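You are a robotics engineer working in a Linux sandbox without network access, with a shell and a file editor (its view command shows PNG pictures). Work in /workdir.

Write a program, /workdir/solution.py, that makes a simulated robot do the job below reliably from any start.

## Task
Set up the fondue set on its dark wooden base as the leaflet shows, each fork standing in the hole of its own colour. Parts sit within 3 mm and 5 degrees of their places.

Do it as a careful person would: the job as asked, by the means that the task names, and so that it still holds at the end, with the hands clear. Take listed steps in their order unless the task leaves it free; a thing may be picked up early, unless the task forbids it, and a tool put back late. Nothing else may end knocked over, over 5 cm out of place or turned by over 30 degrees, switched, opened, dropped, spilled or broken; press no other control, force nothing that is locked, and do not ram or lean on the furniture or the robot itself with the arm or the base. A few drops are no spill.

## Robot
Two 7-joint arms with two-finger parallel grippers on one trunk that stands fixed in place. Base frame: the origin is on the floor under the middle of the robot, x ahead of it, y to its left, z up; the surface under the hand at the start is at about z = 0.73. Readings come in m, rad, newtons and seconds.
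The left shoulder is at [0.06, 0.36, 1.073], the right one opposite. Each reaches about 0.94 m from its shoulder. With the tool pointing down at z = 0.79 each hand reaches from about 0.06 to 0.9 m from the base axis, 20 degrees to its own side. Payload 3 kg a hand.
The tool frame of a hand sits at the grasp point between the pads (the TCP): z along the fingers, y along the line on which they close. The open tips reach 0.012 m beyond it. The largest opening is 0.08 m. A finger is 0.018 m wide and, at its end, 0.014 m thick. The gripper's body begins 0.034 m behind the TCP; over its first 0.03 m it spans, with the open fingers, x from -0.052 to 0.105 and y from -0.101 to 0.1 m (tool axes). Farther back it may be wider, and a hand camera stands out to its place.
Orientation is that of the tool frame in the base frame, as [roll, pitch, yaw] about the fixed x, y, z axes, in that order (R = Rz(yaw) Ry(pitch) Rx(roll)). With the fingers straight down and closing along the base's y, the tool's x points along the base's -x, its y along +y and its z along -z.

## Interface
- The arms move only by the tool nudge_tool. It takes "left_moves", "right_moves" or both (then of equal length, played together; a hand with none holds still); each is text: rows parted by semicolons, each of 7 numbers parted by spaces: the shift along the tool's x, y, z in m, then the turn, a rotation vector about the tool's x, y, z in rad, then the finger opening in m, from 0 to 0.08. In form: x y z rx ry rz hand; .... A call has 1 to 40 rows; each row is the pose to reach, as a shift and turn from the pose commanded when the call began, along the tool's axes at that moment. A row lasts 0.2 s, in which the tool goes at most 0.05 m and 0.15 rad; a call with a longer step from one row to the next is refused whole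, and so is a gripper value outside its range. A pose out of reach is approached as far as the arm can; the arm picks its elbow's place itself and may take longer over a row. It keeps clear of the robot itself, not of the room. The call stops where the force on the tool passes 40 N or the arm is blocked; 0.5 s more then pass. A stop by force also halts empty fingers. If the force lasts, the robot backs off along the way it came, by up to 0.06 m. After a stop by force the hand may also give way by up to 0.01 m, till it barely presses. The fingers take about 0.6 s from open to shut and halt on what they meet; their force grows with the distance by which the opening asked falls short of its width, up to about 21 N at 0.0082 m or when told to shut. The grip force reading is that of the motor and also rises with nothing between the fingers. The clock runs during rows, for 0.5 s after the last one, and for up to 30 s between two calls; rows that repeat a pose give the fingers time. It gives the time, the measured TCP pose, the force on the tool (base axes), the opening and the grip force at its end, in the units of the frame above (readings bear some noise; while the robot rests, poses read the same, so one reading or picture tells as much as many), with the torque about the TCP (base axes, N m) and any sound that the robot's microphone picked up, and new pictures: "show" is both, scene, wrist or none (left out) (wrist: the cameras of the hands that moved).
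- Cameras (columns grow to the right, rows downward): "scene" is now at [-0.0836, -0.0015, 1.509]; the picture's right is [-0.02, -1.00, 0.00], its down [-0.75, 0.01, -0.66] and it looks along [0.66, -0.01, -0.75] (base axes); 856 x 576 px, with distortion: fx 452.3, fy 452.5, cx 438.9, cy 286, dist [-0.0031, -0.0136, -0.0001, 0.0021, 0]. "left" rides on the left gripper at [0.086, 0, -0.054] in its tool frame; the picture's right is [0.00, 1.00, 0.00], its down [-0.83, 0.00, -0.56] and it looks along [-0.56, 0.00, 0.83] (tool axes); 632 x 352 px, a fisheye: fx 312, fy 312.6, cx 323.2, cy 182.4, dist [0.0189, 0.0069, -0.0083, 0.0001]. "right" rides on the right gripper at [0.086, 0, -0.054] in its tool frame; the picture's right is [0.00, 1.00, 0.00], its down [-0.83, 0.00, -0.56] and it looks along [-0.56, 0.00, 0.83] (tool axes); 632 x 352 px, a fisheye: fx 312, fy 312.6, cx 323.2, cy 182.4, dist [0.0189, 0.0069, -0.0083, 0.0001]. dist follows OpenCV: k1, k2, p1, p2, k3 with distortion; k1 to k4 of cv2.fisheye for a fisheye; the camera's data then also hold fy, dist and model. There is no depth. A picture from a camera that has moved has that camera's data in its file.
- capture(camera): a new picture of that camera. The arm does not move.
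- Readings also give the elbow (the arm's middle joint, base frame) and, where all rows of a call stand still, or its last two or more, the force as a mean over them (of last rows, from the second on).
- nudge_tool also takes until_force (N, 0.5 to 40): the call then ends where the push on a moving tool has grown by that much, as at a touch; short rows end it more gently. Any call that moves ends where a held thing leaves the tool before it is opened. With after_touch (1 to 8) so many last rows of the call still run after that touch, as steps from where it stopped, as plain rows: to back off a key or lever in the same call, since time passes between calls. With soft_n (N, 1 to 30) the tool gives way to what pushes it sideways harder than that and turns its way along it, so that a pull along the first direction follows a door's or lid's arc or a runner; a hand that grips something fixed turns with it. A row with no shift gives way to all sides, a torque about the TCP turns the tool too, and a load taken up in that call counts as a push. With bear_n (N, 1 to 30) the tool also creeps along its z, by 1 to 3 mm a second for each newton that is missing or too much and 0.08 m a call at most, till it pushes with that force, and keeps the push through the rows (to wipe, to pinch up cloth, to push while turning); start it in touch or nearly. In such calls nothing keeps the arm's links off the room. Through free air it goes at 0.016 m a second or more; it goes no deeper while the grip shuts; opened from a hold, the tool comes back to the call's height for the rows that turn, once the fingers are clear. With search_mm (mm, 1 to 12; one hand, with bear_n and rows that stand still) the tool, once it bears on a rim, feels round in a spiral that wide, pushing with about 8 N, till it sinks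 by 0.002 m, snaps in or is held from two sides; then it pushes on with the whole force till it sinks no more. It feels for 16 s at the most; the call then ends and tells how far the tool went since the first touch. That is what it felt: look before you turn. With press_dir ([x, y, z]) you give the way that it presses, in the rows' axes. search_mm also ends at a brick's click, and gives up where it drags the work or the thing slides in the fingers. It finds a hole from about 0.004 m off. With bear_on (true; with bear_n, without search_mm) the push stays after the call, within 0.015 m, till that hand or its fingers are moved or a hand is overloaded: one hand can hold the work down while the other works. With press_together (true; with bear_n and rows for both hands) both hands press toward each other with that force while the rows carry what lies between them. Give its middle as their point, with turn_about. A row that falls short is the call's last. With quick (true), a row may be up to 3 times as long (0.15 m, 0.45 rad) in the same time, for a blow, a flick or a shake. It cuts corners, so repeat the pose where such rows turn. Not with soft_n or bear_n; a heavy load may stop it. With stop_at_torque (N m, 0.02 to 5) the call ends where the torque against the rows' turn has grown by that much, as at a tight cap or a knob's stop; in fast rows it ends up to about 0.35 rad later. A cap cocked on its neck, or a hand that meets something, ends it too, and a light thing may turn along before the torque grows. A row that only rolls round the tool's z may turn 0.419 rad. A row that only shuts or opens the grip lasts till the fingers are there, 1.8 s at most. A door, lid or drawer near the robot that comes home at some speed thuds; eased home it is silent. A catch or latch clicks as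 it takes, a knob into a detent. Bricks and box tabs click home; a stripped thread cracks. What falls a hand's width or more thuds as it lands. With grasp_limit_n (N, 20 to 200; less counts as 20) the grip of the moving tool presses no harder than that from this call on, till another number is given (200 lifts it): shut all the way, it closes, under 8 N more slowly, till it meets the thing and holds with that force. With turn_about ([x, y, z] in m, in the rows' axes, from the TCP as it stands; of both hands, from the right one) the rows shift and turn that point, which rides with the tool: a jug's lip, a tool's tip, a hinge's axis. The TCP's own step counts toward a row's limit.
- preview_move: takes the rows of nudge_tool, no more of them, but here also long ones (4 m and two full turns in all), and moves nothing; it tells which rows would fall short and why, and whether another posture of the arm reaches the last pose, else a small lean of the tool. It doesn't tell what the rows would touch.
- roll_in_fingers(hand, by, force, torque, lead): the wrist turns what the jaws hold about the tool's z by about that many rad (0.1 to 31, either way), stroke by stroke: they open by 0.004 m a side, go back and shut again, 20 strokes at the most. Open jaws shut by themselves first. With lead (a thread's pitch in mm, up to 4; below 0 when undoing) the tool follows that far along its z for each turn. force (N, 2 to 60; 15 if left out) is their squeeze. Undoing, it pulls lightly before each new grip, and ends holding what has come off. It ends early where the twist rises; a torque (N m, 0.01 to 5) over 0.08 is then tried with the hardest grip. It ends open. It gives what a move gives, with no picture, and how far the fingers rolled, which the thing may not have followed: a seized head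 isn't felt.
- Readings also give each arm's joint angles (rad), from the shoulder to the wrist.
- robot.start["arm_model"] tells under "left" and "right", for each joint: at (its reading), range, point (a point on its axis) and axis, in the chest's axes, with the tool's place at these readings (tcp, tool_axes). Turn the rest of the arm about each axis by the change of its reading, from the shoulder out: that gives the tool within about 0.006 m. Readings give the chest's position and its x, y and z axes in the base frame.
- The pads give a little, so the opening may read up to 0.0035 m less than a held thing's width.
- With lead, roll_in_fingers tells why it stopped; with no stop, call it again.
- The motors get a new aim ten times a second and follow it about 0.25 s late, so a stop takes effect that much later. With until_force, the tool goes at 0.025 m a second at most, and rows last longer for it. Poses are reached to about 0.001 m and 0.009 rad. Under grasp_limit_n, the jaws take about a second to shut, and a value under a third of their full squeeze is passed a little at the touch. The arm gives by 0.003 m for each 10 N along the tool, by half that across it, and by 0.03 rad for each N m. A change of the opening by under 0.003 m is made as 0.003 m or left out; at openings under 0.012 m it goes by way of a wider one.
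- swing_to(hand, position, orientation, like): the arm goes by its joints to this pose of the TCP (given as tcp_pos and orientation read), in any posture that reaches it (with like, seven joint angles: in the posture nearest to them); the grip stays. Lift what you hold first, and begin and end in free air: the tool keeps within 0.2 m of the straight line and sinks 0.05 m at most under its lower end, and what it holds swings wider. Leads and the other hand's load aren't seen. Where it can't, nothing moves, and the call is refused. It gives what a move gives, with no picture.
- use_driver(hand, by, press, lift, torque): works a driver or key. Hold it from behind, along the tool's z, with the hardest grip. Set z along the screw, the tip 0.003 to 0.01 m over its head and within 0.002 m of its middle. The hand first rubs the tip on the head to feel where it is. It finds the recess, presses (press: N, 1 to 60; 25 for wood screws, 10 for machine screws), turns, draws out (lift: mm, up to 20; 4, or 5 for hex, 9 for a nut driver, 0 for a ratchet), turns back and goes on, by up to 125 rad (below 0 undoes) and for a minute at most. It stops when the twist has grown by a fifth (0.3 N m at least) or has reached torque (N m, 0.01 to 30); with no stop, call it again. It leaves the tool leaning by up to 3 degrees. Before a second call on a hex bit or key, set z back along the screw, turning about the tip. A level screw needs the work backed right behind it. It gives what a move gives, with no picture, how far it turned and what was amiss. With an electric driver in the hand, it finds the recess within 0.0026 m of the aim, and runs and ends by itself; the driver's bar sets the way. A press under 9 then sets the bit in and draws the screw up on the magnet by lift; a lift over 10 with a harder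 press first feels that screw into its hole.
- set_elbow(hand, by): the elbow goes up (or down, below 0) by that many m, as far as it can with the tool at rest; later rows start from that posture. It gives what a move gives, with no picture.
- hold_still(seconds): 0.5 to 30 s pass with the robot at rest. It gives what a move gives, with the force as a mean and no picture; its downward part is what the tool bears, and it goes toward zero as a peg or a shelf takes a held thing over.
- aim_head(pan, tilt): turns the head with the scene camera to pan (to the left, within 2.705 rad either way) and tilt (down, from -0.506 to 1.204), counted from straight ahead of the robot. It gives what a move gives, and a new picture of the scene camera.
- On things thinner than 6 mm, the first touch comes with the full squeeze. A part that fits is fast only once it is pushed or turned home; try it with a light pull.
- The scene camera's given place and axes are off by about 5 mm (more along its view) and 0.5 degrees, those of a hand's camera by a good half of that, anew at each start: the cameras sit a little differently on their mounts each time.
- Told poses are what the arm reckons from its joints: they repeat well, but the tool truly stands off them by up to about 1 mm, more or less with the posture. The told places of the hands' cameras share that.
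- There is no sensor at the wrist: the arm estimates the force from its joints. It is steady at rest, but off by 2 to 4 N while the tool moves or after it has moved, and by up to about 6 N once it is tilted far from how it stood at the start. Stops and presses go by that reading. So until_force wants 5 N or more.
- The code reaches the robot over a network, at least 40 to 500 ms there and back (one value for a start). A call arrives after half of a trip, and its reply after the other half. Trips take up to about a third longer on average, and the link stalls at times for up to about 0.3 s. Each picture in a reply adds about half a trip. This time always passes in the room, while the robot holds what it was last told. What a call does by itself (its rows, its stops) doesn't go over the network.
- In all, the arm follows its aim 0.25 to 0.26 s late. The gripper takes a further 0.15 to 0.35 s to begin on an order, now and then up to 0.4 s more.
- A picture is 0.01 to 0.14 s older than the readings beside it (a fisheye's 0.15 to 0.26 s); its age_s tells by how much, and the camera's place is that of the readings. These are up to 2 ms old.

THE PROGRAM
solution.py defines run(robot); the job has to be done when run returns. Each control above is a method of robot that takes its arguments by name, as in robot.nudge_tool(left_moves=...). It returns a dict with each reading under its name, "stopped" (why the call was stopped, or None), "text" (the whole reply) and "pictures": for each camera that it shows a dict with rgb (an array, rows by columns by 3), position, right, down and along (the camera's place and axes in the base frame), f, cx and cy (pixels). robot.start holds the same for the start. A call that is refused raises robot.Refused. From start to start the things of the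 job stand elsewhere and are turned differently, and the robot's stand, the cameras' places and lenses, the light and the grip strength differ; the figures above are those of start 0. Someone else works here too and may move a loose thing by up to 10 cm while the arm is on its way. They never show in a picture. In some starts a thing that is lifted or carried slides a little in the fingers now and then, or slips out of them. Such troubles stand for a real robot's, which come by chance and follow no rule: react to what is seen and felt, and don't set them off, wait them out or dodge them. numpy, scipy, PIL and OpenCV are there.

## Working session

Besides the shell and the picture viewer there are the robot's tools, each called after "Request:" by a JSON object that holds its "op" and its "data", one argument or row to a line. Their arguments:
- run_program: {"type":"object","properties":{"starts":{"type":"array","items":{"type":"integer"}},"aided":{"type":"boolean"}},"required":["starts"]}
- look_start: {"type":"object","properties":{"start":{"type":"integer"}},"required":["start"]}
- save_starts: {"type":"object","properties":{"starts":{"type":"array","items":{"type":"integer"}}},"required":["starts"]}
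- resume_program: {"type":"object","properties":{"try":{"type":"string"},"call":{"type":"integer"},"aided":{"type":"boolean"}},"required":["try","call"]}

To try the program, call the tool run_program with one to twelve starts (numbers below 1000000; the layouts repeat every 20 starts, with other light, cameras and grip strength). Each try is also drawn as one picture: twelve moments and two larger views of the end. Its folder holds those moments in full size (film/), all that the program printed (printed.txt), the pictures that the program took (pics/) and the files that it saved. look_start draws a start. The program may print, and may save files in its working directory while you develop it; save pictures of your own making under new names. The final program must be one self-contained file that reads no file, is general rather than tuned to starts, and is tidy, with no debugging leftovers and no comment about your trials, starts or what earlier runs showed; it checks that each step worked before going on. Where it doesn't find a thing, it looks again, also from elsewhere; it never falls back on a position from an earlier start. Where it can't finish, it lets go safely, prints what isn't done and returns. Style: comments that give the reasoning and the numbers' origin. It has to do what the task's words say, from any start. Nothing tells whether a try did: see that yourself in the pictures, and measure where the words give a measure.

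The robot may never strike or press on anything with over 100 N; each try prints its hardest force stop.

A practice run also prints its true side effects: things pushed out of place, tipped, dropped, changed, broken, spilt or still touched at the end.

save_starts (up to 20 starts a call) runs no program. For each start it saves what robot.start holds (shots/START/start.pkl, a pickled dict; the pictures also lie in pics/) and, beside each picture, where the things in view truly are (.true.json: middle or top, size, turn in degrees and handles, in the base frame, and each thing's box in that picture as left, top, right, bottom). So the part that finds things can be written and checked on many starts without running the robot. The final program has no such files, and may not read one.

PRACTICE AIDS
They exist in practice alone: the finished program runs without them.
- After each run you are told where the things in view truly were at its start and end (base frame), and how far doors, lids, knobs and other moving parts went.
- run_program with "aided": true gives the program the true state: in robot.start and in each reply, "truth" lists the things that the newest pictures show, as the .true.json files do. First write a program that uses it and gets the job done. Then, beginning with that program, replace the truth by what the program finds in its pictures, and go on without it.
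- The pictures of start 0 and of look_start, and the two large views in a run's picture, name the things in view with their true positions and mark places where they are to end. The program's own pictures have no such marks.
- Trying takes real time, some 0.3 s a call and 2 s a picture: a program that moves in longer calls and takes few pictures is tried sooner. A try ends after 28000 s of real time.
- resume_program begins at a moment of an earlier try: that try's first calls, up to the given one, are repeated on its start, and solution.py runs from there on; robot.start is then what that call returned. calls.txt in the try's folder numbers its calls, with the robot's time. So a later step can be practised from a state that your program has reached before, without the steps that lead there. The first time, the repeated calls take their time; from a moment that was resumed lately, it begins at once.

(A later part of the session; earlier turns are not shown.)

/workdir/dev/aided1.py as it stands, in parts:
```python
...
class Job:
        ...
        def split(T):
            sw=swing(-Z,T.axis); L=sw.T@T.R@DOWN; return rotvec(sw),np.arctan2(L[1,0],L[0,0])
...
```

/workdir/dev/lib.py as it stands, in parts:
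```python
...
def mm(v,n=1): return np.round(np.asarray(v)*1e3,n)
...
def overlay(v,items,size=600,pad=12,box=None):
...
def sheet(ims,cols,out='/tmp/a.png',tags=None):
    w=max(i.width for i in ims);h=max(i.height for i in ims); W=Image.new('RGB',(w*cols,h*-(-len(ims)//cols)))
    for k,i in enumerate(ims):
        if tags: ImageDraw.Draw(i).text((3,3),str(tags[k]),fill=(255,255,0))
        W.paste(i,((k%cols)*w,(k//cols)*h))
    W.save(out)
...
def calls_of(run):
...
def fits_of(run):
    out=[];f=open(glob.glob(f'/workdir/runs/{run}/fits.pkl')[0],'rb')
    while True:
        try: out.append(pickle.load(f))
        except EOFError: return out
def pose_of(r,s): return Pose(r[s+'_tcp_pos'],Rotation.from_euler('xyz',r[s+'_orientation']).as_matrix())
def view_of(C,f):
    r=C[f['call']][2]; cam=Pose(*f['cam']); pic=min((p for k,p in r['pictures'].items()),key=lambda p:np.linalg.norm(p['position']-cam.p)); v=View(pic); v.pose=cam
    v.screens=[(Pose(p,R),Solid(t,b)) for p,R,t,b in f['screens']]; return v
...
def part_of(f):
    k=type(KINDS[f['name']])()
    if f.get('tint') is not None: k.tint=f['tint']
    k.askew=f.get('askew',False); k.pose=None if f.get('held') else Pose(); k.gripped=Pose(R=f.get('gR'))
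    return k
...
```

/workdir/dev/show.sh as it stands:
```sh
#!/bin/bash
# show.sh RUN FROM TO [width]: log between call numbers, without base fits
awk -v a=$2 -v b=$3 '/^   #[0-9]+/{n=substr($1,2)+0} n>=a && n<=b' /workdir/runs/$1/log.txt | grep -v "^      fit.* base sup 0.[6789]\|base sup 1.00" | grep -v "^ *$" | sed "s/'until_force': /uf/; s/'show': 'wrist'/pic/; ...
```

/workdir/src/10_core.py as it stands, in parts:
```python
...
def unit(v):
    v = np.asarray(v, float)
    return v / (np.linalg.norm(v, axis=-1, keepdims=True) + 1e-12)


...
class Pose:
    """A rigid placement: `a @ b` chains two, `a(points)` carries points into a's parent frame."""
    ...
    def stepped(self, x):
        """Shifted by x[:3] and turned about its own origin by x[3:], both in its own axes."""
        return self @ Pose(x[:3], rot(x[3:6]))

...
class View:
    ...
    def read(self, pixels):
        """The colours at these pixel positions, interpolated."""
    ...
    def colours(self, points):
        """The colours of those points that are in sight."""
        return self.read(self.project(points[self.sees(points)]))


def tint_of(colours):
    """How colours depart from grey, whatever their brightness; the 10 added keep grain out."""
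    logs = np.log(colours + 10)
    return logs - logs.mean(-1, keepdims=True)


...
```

```bash
cd /workdir; dev/show.sh 021_start105 231 247 190 | cut -c1-190;  cat > /tmp/r.py <<'E'
exec(open('/workdir/dev/st.py').read())
C=calls_of('021_start105')
for n in (242,243,244):
    c=C[n]; r=c[2]; print(n,c[0],list(c[1]))
    for s in ('left','right'):
        if s+'_elbow' in r: print('  ',s,np.round(r[s+'_joint angles'],2),r[s+'_elbow'],r[s+'_tcp_pos'],r[s+'_orientation'])
for s in ('left','right'):
  if s+'_moves' in C[244][1]:
    o=pose_of(C[243][2],s)
    for row in C[244][1][s+'_moves'].split(';'):
        x=np.array(row.split(),float); q=o.stepped(x); print(mm(q.p,0),np.round(q.axis,2),end=' | ')
E
python /tmp/r.py
```

```text
 #231 t1945 R rows 10 {pic} -> p [ 627.7 -227.1 995.5] F [-1.7 0.8 2.4] w 17.8 e7/0 
 fit[121] fork sup 0.79 view 0.73 p [ 626.9 -226.9 748.6] d [0. 0.8 0. ] tilt 0.2 yaw 89.7 marks 0.82/44 | vs truth [ 0. -0.2 -0.4] tilt 0.0 yaw 90.0
 => fork off [ 0.4 -0.2 0. ] tilt 0.2 yaw -0.0 misfit 0.16
CARRY fork
 plan fork left score 1.00 merit 1.18 lean 0 grip [ 0. 0. 175.] target [127. -50. 10.]
 #232 t1951 R rows 19 {} -> p [ 419.8 -619.9 1121.1] F [-0.6 1.5 1.2] w 17.8 e32/-1 
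 #233 t1957 L rows 25 {pic} -> p [523. 84.8 984.1] F [-2.6 0.8 0. ] w 17.8 e11/0 
 fit[122] fork sup 0.99 view 0.75 p [524.3 84.9 738.4] d [-2.1 0.1 -0.1] tilt 0.3 yaw 89.7 marks 1.00/44 NOSHOW | vs truth [-0.2 -0. -0.6] tilt 0.0 yaw 90.0
 find fork False 10s
SEEK fork
 #234 t1970 L rows 7 {pic} -> p [ 453.5 126.6 1028.8] F [-1.6 0.3 -0.8] w 17.8 e30/-1 
 find fork True 10s
 fit[123] fork sup 0.85 view 0.75 p [523.9 85. 738.3] d [-0. -0. -0.] tilt 0.5 yaw 89.7 FOUND marks 0.86/38 | vs truth [-1.8 0.6 -0.7] tilt 0.0 yaw 90.0
 #235 t1983 L rows 6 {pic} -> p [512.5 91.7 996. ] F [-0.5 -0.3 -0.5] w 17.8 e20/0 
 fit[124] fork sup 0.89 view 0.75 p [524.2 84.5 738.4] d [-2.2 -0.3 -0.1] tilt 0.2 yaw 89.8 marks 0.93/38 NOSHOW | vs truth [-0.5 -0.6 -0.6] tilt 0.0 yaw 90.0
 find fork False 9s
 #236 t1998 L rows 23 {} -> p [ 419.8 620.5 1118.3] F [-1.5 0. -1. ] w 17.8 e17/0 
 #237 capture {'camera': 'scene'}
 find fork False 10s
 #238 t2014 L rows 24 {pic} -> p [ 499.2 99.2 1043.1] F [0.4 2. 0.3] w 17.8 e9/0 
 find fork False 8s
 #239 t2026 L rows 11 {pic} -> p [603.6 156.2 947.5] F [ 0. 2.3 -0.7] w 17.8 e35/-2 
 find fork False 8s
 #240 t2039 L rows 16 {pic} -> p [557.3 -79.9 946.6] F [-1.2 0. 0.1] w 17.8 e52/-8 
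 find fork True 5s
 fit[125] fork sup 0.61 view 0.88 p [767.7 54.4 744.3] d [ 0. -0. -0.] tilt 46.8 yaw -63.0 FOUND marks 0.76/8 | vs truth [131.3 75.3 -15.3] tilt 29.0 yaw 115.0
 #241 t2048 L rows 10 {pic} -> p [654.6 57.4 963.2] F [-1.8 0.1 -1. ] w 17.8 e42/-4 
 fit[126] fork sup 0.20 view 1.00 p [771.5 75.1 765.1] d [11.9 2.7 -3.8] tilt 65.2 yaw -50.1 loose marks 0.19/32 NOSHOW | vs truth [133.2 64.5 -20.3] tilt 29.0 yaw 115.0
 find fork False 8s
 #242 t2060 L rows 15 {pic} -> p [350.9 136.6 946.4] F [ 0.1 -0.5 0.3] w 17.8 e8/0 
 find fork False 12s
 #243 t2076 L rows 14 {pic} -> p [349.3 -19.7 932.1] F [-0.5 1.5 0.1] w 17.8 e1/0 
 find fork False 10s
 #244 t2092 L rows 21 {} -> p [665.9 151.5 946.1] F [-0.4 0.1 -0.5] w 17.8 e27/-1 
 #245 t2095 L rows 11 {pic} -> p [822.5 172.8 946.2] F [-0.9 1. -1.4] w 17.8 e11/0 
 find fork True 12s
 fit[127] fork sup 0.69 view 1.00 p [609.1 137.5 784.7] d [-0. 0. 0.] tilt 97.8 yaw -93.3 FOUND marks 0.77/32 | vs truth [-82.9 3.4 -64.4] tilt 0.0 yaw 93.0
 #246 t2114 L rows 26 {pic} -> p [466.9 170.1 923.4] F [-1.2 0.7 0. ] w 17.8 e5/0 
 fit[128] fork sup 0.17 view 0.74 p [631.3 124.6 742.7] d [ 4.9 0.1 -1.2] tilt 73.5 yaw -107.9 loose marks 0.13/25 NOSHOW | vs truth [-51.5 19. -65.8] tilt 0.0 yaw 93.0
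 find fork False 7s
 #247 t2126 L rows 14 {pic} -> p [606.2 400. 947.3] F [-0.6 1.4 -1. ] w 17.8 e10/0 
 find fork True 10s
 fit[129] fork sup 0.64 view 0.93 p [592.1 154.9 744. ] d [-0. 0. -0.] tilt 69.7 yaw 7.6 FOUND marks 1.00/25 | vs truth [-21.9 60.8 -48.3] tilt 29.0 yaw 109.0
242 nudge_tool ['left_moves', 'show']
   left [ 0.1  -0.05  0.52  2.43  0.08  1.28  0.06] [0.1111, 0.313, 1.392] [0.3509, 0.1366, 0.9464] [-3.138, -0.52, 2.623]
   right [-0.33 -0.36 -0.27  2.31 -0.1   1.18  0.06] [0.0171, -0.3681, 1.3968] [0.4199, -0.6194, 1.1211] [3.142, 0.0, 2.543]
243 nudge_tool ['left_moves', 'show']
   left [ 0.28  0.01  0.64  2.46 -0.01  0.67 -0.9 ] [0.1128, 0.293, 1.3881] [0.3493, -0.0197, 0.9321] [3.138, 0.002, 1.307]
   right [-0.33 -0.36 -0.27  2.31 -0.1   1.18  0.06] [0.0171, -0.369, 1.397] [0.4199, -0.6195, 1.1211] [3.141, 0.0, 2.541]
244 nudge_tool ['left_moves']
   left [0.02 0.36 0.28 2.   0.37 0.64 0.72] [0.2459, 0.3339, 1.34] [0.6659, 0.1515, 0.9461] [-2.811, -0.166, -2.436]
   right [-0.33 -0.36 -0.27  2.31 -0.1   1.18  0.06] [0.0171, -0.369, 1.397] [0.4198, -0.6198, 1.121] [3.141, 0.0, 2.541]
[359.   1. 933.] [ 0.01 -0.02 -1.  ] | [373.  12. 933.] [ 0.01 -0.04 -1.  ] | [389.  18. 934.] [ 0.02 -0.05 -1.  ] | [405.  24. 934.] [ 0.02 -0.07 -1.  ] | [420.  31. 935.] [ 0.03 -0.09 -1.  ] | [436.  37. 935.] [ 0.03 -0.1  -0.99] | [452.  44. 936.] [ 0.03 -0.12 -0.99] | [468.  50. 936.] [ 0.04 -0.14 -0.99] | [484.  56. 937.] [ 0.04 -0.15 -0.99] | [499.  63. 938.] [ 0.05 -0.17 -0.98] | [515.  69. 938.] [ 0.05 -0.19 -0.98] | [531.  76. 939.] [ 0.06 -0.2  -0.98] | [547.  82. 939.] [ 0.06 -0.22 -0.97] | [563.  88. 940.] [ 0.06 -0.24 -0.97] | [578.  95. 940.] [ 0.07 -0.25 -0.97] | [593. 104. 941.] [ 0.07 -0.27 -0.96] | [605. 121. 941.] [ 0.08 -0.28 -0.96] | [618. 133. 942.]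 [ 0.08 -0.3  -0.95] | [634. 139. 942.] [ 0.09 -0.32 -0.94] | [650. 145. 945.] [ 0.09 -0.33 -0.94] | [666. 152. 946.] [ 0.09 -0.35 -0.93] | 
```

```bash
cd /workdir; cat > /tmp/c.py <<'E'
exec(open('/workdir/dev/lib.py').read())
D=[]; ims=[]
for run in ('018_start110','018_start106','018_start112','019_start115','019_start116','020_start105','021_start105'):
  C=calls_of(run); F=fits_of(run)
  for i,f in enumerate(F):
    if f['name']!='fork' or f['tint'] is None or f['support']<.55 or f.get('held'): continue
    r=C[f['call']][2]; pose=Pose(*f['pose']); T=[t for t in r.get('truth') or [] if t['name']=='fondue fork']
    if not T: continue
    t=min(T,key=lambda t:np.linalg.norm(pose(.097*Z)-t['centre'])); err=np.linalg.norm(pose(.097*Z)-t['centre'])
    v=view_of(C,f); k=part_of(f); cols=v.colours(pose(k.patch_points))
    if not len(cols): continue
    c=tint_of(np.median(cols,0)+1); ang=np.degrees(np.arccos(unit(c)@unit(k.tint))); mag=c@unit(k.tint)/np.linalg.norm(k.tint)
    look=np.degrees(np.arccos(abs(unit(v.pose.p-pose(.06*Z))@pose.axis)))
    D.append((run,i,err,ang,mag,look,f['support'],np.round(k.tint,2),np.round(c,2)))
    if err<.006 and (ang>42 or mag<.5): print(run,i,'ang %.0f mag %.2f look %.0f sup %.2f'%(ang,mag,look,f['support']),np.round(k.tint,2),np.round(c,2),np.median(cols,0)); ims.append(overlay(v,[(k.outline,pose)],240)) 
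g=np.array([d[3:6] for d in D if d[2]<.006]); print(len(g),np.percentile(g[:,0],[50,90,97]),np.percentile(g[:,1],[3,10,50]))
for d in D:
    if d[2]>.03: print('false',d[0],d[1],'ang %.0f mag %.2f look %.0f sup %.2f'%d[3:7],d[7])
sheet(ims[:15],5)
E
python /tmp/c.py | cut -c1-150
```

```text
019_start116 320 ang 64 mag 0.13 look 13 sup 0.99 [-0.15 -0.07  0.22] [ 0.03 -0.07  0.04] [111.104294  99.99724  112.95688 ]
019_start116 322 ang 82 mag 0.04 look 17 sup 1.00 [-0.15 -0.07  0.22] [ 0.04 -0.06  0.02] [88.19127 78.57927 86.29642]
019_start116 390 ang 26 mag 0.23 look 50 sup 0.74 [ 0.76 -0.17 -0.59] [ 0.15  0.05 -0.19] [81.6767  73.08098 55.09426]
020_start105 169 ang 10 mag 0.47 look 7 sup 0.91 [ 0.    0.34 -0.35] [-0.03  0.18 -0.15] [110.32454 138.34035  96.81997]
020_start105 192 ang 16 mag 0.43 look 20 sup 0.99 [-0.28 -0.05  0.33] [-0.09 -0.07  0.16] [ 77.13329   79.287704 101.92752 ]
020_start105 194 ang 21 mag 0.33 look 17 sup 1.00 [-0.28 -0.05  0.33] [-0.06 -0.06  0.13] [ 84.37247  84.52615 104.5238 ]
020_start105 205 ang 149 mag -0.36 look 63 sup 0.86 [-0.28 -0.05  0.33] [ 0.15 -0.06 -0.09] [197.28185 158.88272 152.78276]
020_start105 248 ang 174 mag -0.50 look 28 sup 0.97 [-0.28 -0.05  0.33] [ 0.15  0.01 -0.16] [190.66513 163.59909 136.62222]
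020_start105 262 ang 25 mag 0.16 look 23 sup 0.76 [-0.28 -0.05  0.33] [-0.03 -0.04  0.06] [123.97444 123.06419 137.06943]
020_start105 297 ang 4 mag 0.26 look 48 sup 0.82 [ 0.71  0.08 -0.79] [ 0.18  0.04 -0.22] [248.37134 214.96262 164.26115]
020_start105 311 ang 1 mag 0.40 look 81 sup 0.71 [ 0.71  0.08 -0.79] [ 0.28  0.04 -0.32] [113.20026   86.86484   57.517807]
020_start105 327 ang 8 mag 0.27 look 76 sup 0.64 [ 0.71  0.08 -0.79] [ 0.17  0.06 -0.23] [135.2812   119.703964  87.5862  ]
020_start105 341 ang 6 mag 0.27 look 59 sup 0.69 [ 0.71  0.08 -0.79] [ 0.18  0.05 -0.23] [122.32062  105.919754  78.04646 ]
020_start105 348 ang 6 mag 0.28 look 60 sup 0.68 [ 0.71  0.08 -0.79] [ 0.18  0.05 -0.23] [107.55595   92.766266  67.73439 ]
020_start105 355 ang 4 mag 0.23 look 60 sup 0.65 [ 0.71  0.08 -0.79] [ 0.15  0.03 -0.19] [100.28366  87.63664  68.23451]
020_start105 362 ang 7 mag 0.27 look 60 sup 0.67 [ 0.71  0.08 -0.79] [ 0.17  0.05 -0.22] [111.6166   97.59218  71.54265]
020_start105 377 ang 8 mag 0.13 look 51 sup 0.92 [ 0.63  0.34 -0.97] [ 0.09  0.03 -0.12] [100.95206  93.67819  79.60901]
021_start105 6 ang 13 mag 0.24 look 59 sup 0.67 [ 0.7  -0.19 -0.52] [ 0.16 -0.01 -0.15] [56.162807 45.990944 38.433258]
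021_start105 19 ang 14 mag 0.43 look 18 sup 0.80 [ 0.7  -0.19 -0.52] [ 0.28 -0.01 -0.28] [150.22717 109.33194  80.98436]
021_start105 22 ang 24 mag 0.33 look 22 sup 0.76 [ 0.7  -0.19 -0.52] [ 0.21  0.04 -0.25] [134.35999  112.53061   81.137375]
021_start105 78 ang 46 mag 0.40 look 53 sup 0.71 [ 0.    0.34 -0.35] [ 0.17  0.05 -0.22] [179.36932 158.87097 118.17702]
021_start105 82 ang 47 mag 0.38 look 53 sup 0.74 [ 0.    0.34 -0.35] [ 0.16  0.05 -0.21] [182.5893  162.00232 122.42983]
021_start105 86 ang 46 mag 0.43 look 53 sup 0.72 [ 0.    0.34 -0.35] [ 0.18  0.06 -0.23] [186.27798  163.82385  119.557976]
021_start105 93 ang 46 mag 0.41 look 42 sup 0.70 [ 0.    0.34 -0.35] [ 0.17  0.05 -0.22] [178.74078 157.4675  116.71284]
021_start105 122 ang 15 mag 0.42 look 20 sup 0.99 [-0.28 -0.05  0.33] [-0.09 -0.06  0.15] [ 80.60004  83.13406 105.77574]
021_start105 124 ang 24 mag 0.33 look 17 sup 0.89 [-0.28 -0.05  0.33] [-0.06 -0.07  0.13] [ 83.40555  82.46617 103.05368]
021_start105 142 ang 27 mag 0.31 look 15 sup 0.73 [-0.28 -0.05  0.33] [-0.05 -0.07  0.12] [ 91.30341  89.1291  110.95453]
021_start105 144 ang 23 mag 0.33 look 16 sup 0.77 [-0.28 -0.05  0.33] [-0.06 -0.07  0.13] [ 90.99758  90.37671 112.3683 ]
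021_start105 170 ang 4 mag 0.24 look 63 sup 0.80 [ 0.71  0.08 -0.79] [ 0.16  0.04 -0.2 ] [247.14319 216.24097 168.76584]
632 [ 3.22842684 27.39453436 34.63139546] [0.3335345  0.67735184 0.96926737]
false 019_start115 287 ang 35 mag 0.57 look 4 sup 0.60 [ 0.02  0.32 -0.34]
false 019_start116 319 ang 32 mag 0.59 look 11 sup 0.63 [ 0.07  0.35 -0.41]
false 019_start116 323 ang 20 mag 0.55 look 32 sup 0.89 [-0.15 -0.07  0.22]
false 019_start116 328 ang 15 mag 1.94 look 59 sup 0.61 [-0.15 -0.07  0.22]
false 019_start116 375 ang 1 mag 1.33 look 5 sup 0.67 [-0.15 -0.07  0.22]
false 020_start105 106 ang 4 mag 0.51 look 76 sup 0.69 [ 0.7  -0.19 -0.52]
false 020_start105 108 ang 5 mag 0.69 look 67 sup 0.71 [ 0.7  -0.19 -0.52]
false 020_start105 110 ang 7 mag 0.57 look 62 sup 0.58 [ 0.7  -0.19 -0.52]
false 020_start105 112 ang 3 mag 0.59 look 44 sup 0.59 [ 0.7  -0.19 -0.52]
false 020_start105 380 ang 7 mag 0.58 look 53 sup 0.61 [ 0.71  0.08 -0.79]
false 021_start105 40 ang 1 mag 1.02 look 70 sup 0.60 [ 0.63  0.34 -0.97]
false 021_start105 44 ang 2 mag 0.95 look 78 sup 0.57 [ 0.63  0.34 -0.97]
false 021_start105 46 ang 4 mag 1.14 look 60 sup 0.81 [ 0.63  0.34 -0.97]
false 021_start105 48 ang 2 mag 1.04 look 72 sup 0.67 [ 0.63  0.34 -0.97]
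false 021_start105 50 ang 2 mag 1.00 look 19 sup 0.66 [ 0.63  0.34 -0.97]
false 021_start105 54 ang 2 mag 0.82 look 41 sup 0.68 [ 0.63  0.34 -0.97]
false 021_start105 57 ang 1 mag 1.00 look 70 sup 0.56 [ 0.63  0.34 -0.97]
false 021_start105 59 ang 4 mag 1.14 look 59 sup 0.76 [ 0.63  0.34 -0.97]
false 021_start105 61 ang 1 mag 1.01 look 72 sup 0.68 [ 0.63  0.34 -0.97]
false 021_start105 62 ang 10 mag 0.27 look 84 sup 0.56 [ 0.63  0.34 -0.97]
false 021_start105 65 ang 2 mag 1.01 look 68 sup 0.55 [ 0.63  0.34 -0.97]
false 021_start105 67 ang 2 mag 0.65 look 47 sup 0.55 [ 0.63  0.34 -0.97]
false 021_start105 125 ang 5 mag 0.51 look 2 sup 0.61 [-0.28 -0.05  0.33]
false 021_start105 127 ang 5 mag 1.49 look 34 sup 0.69 [-0.28 -0.05  0.33]
false 021_start105 129 ang 1 mag 1.07 look 62 sup 0.64 [-0.28 -0.05  0.33]
false 021_start105 137 ang 2 mag 0.99 look 43 sup 0.61 [-0.28 -0.05  0.33]
false 021_start105 139 ang 3 mag 1.19 look 18 sup 0.60 [-0.28 -0.05  0.33]
false 021_start105 141 ang 1 mag 0.97 look 58 sup 0.61 [-0.28 -0.05  0.33]
false 021_start105 145 ang 0 mag 0.94 look 38 sup 0.75 [-0.28 -0.05  0.33]
```

```bash
cd /workdir && wc -l src/* dev/harness.py && cat dev/opts.py && cat dev/build.sh
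```

```text
   475 src/10_core.py
   303 src/20_space.py
   411 src/30_kit.py
   317 src/40_table.py
   220 src/50_moves.py
   535 src/60_job.py
   174 dev/harness.py
  2435 total

OPTS=dict(state="/workdir/runs/020_start105/state_114.pkl",drop=dict(fork=[0.7,0.3,0.5,0.2,0.45,0.75]))
#!/bin/bash
# build.sh [final] : concatenates src (+ harness unless final) into solution.py
cd /workdir; cat src/*.py > solution.py; [ "$1" = final ] || cat dev/opts.py dev/harness.py >> solution.py
python -m py_compile solution.py && wc -l solution.py
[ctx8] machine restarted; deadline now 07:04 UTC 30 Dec
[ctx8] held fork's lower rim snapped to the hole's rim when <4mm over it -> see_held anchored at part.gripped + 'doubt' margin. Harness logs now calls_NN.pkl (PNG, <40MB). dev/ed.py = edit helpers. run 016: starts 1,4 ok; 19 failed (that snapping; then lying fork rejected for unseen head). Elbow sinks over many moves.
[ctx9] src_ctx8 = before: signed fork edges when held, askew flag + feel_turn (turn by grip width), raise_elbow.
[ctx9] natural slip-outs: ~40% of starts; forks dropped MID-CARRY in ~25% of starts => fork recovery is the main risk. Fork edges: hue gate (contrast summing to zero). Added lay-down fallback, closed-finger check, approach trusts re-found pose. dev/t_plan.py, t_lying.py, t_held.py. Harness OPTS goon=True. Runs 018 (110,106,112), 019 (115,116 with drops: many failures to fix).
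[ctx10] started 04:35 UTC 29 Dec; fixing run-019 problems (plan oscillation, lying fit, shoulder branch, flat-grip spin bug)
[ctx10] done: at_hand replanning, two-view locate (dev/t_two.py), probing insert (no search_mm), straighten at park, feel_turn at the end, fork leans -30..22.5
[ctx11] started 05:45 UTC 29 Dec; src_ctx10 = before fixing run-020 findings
```

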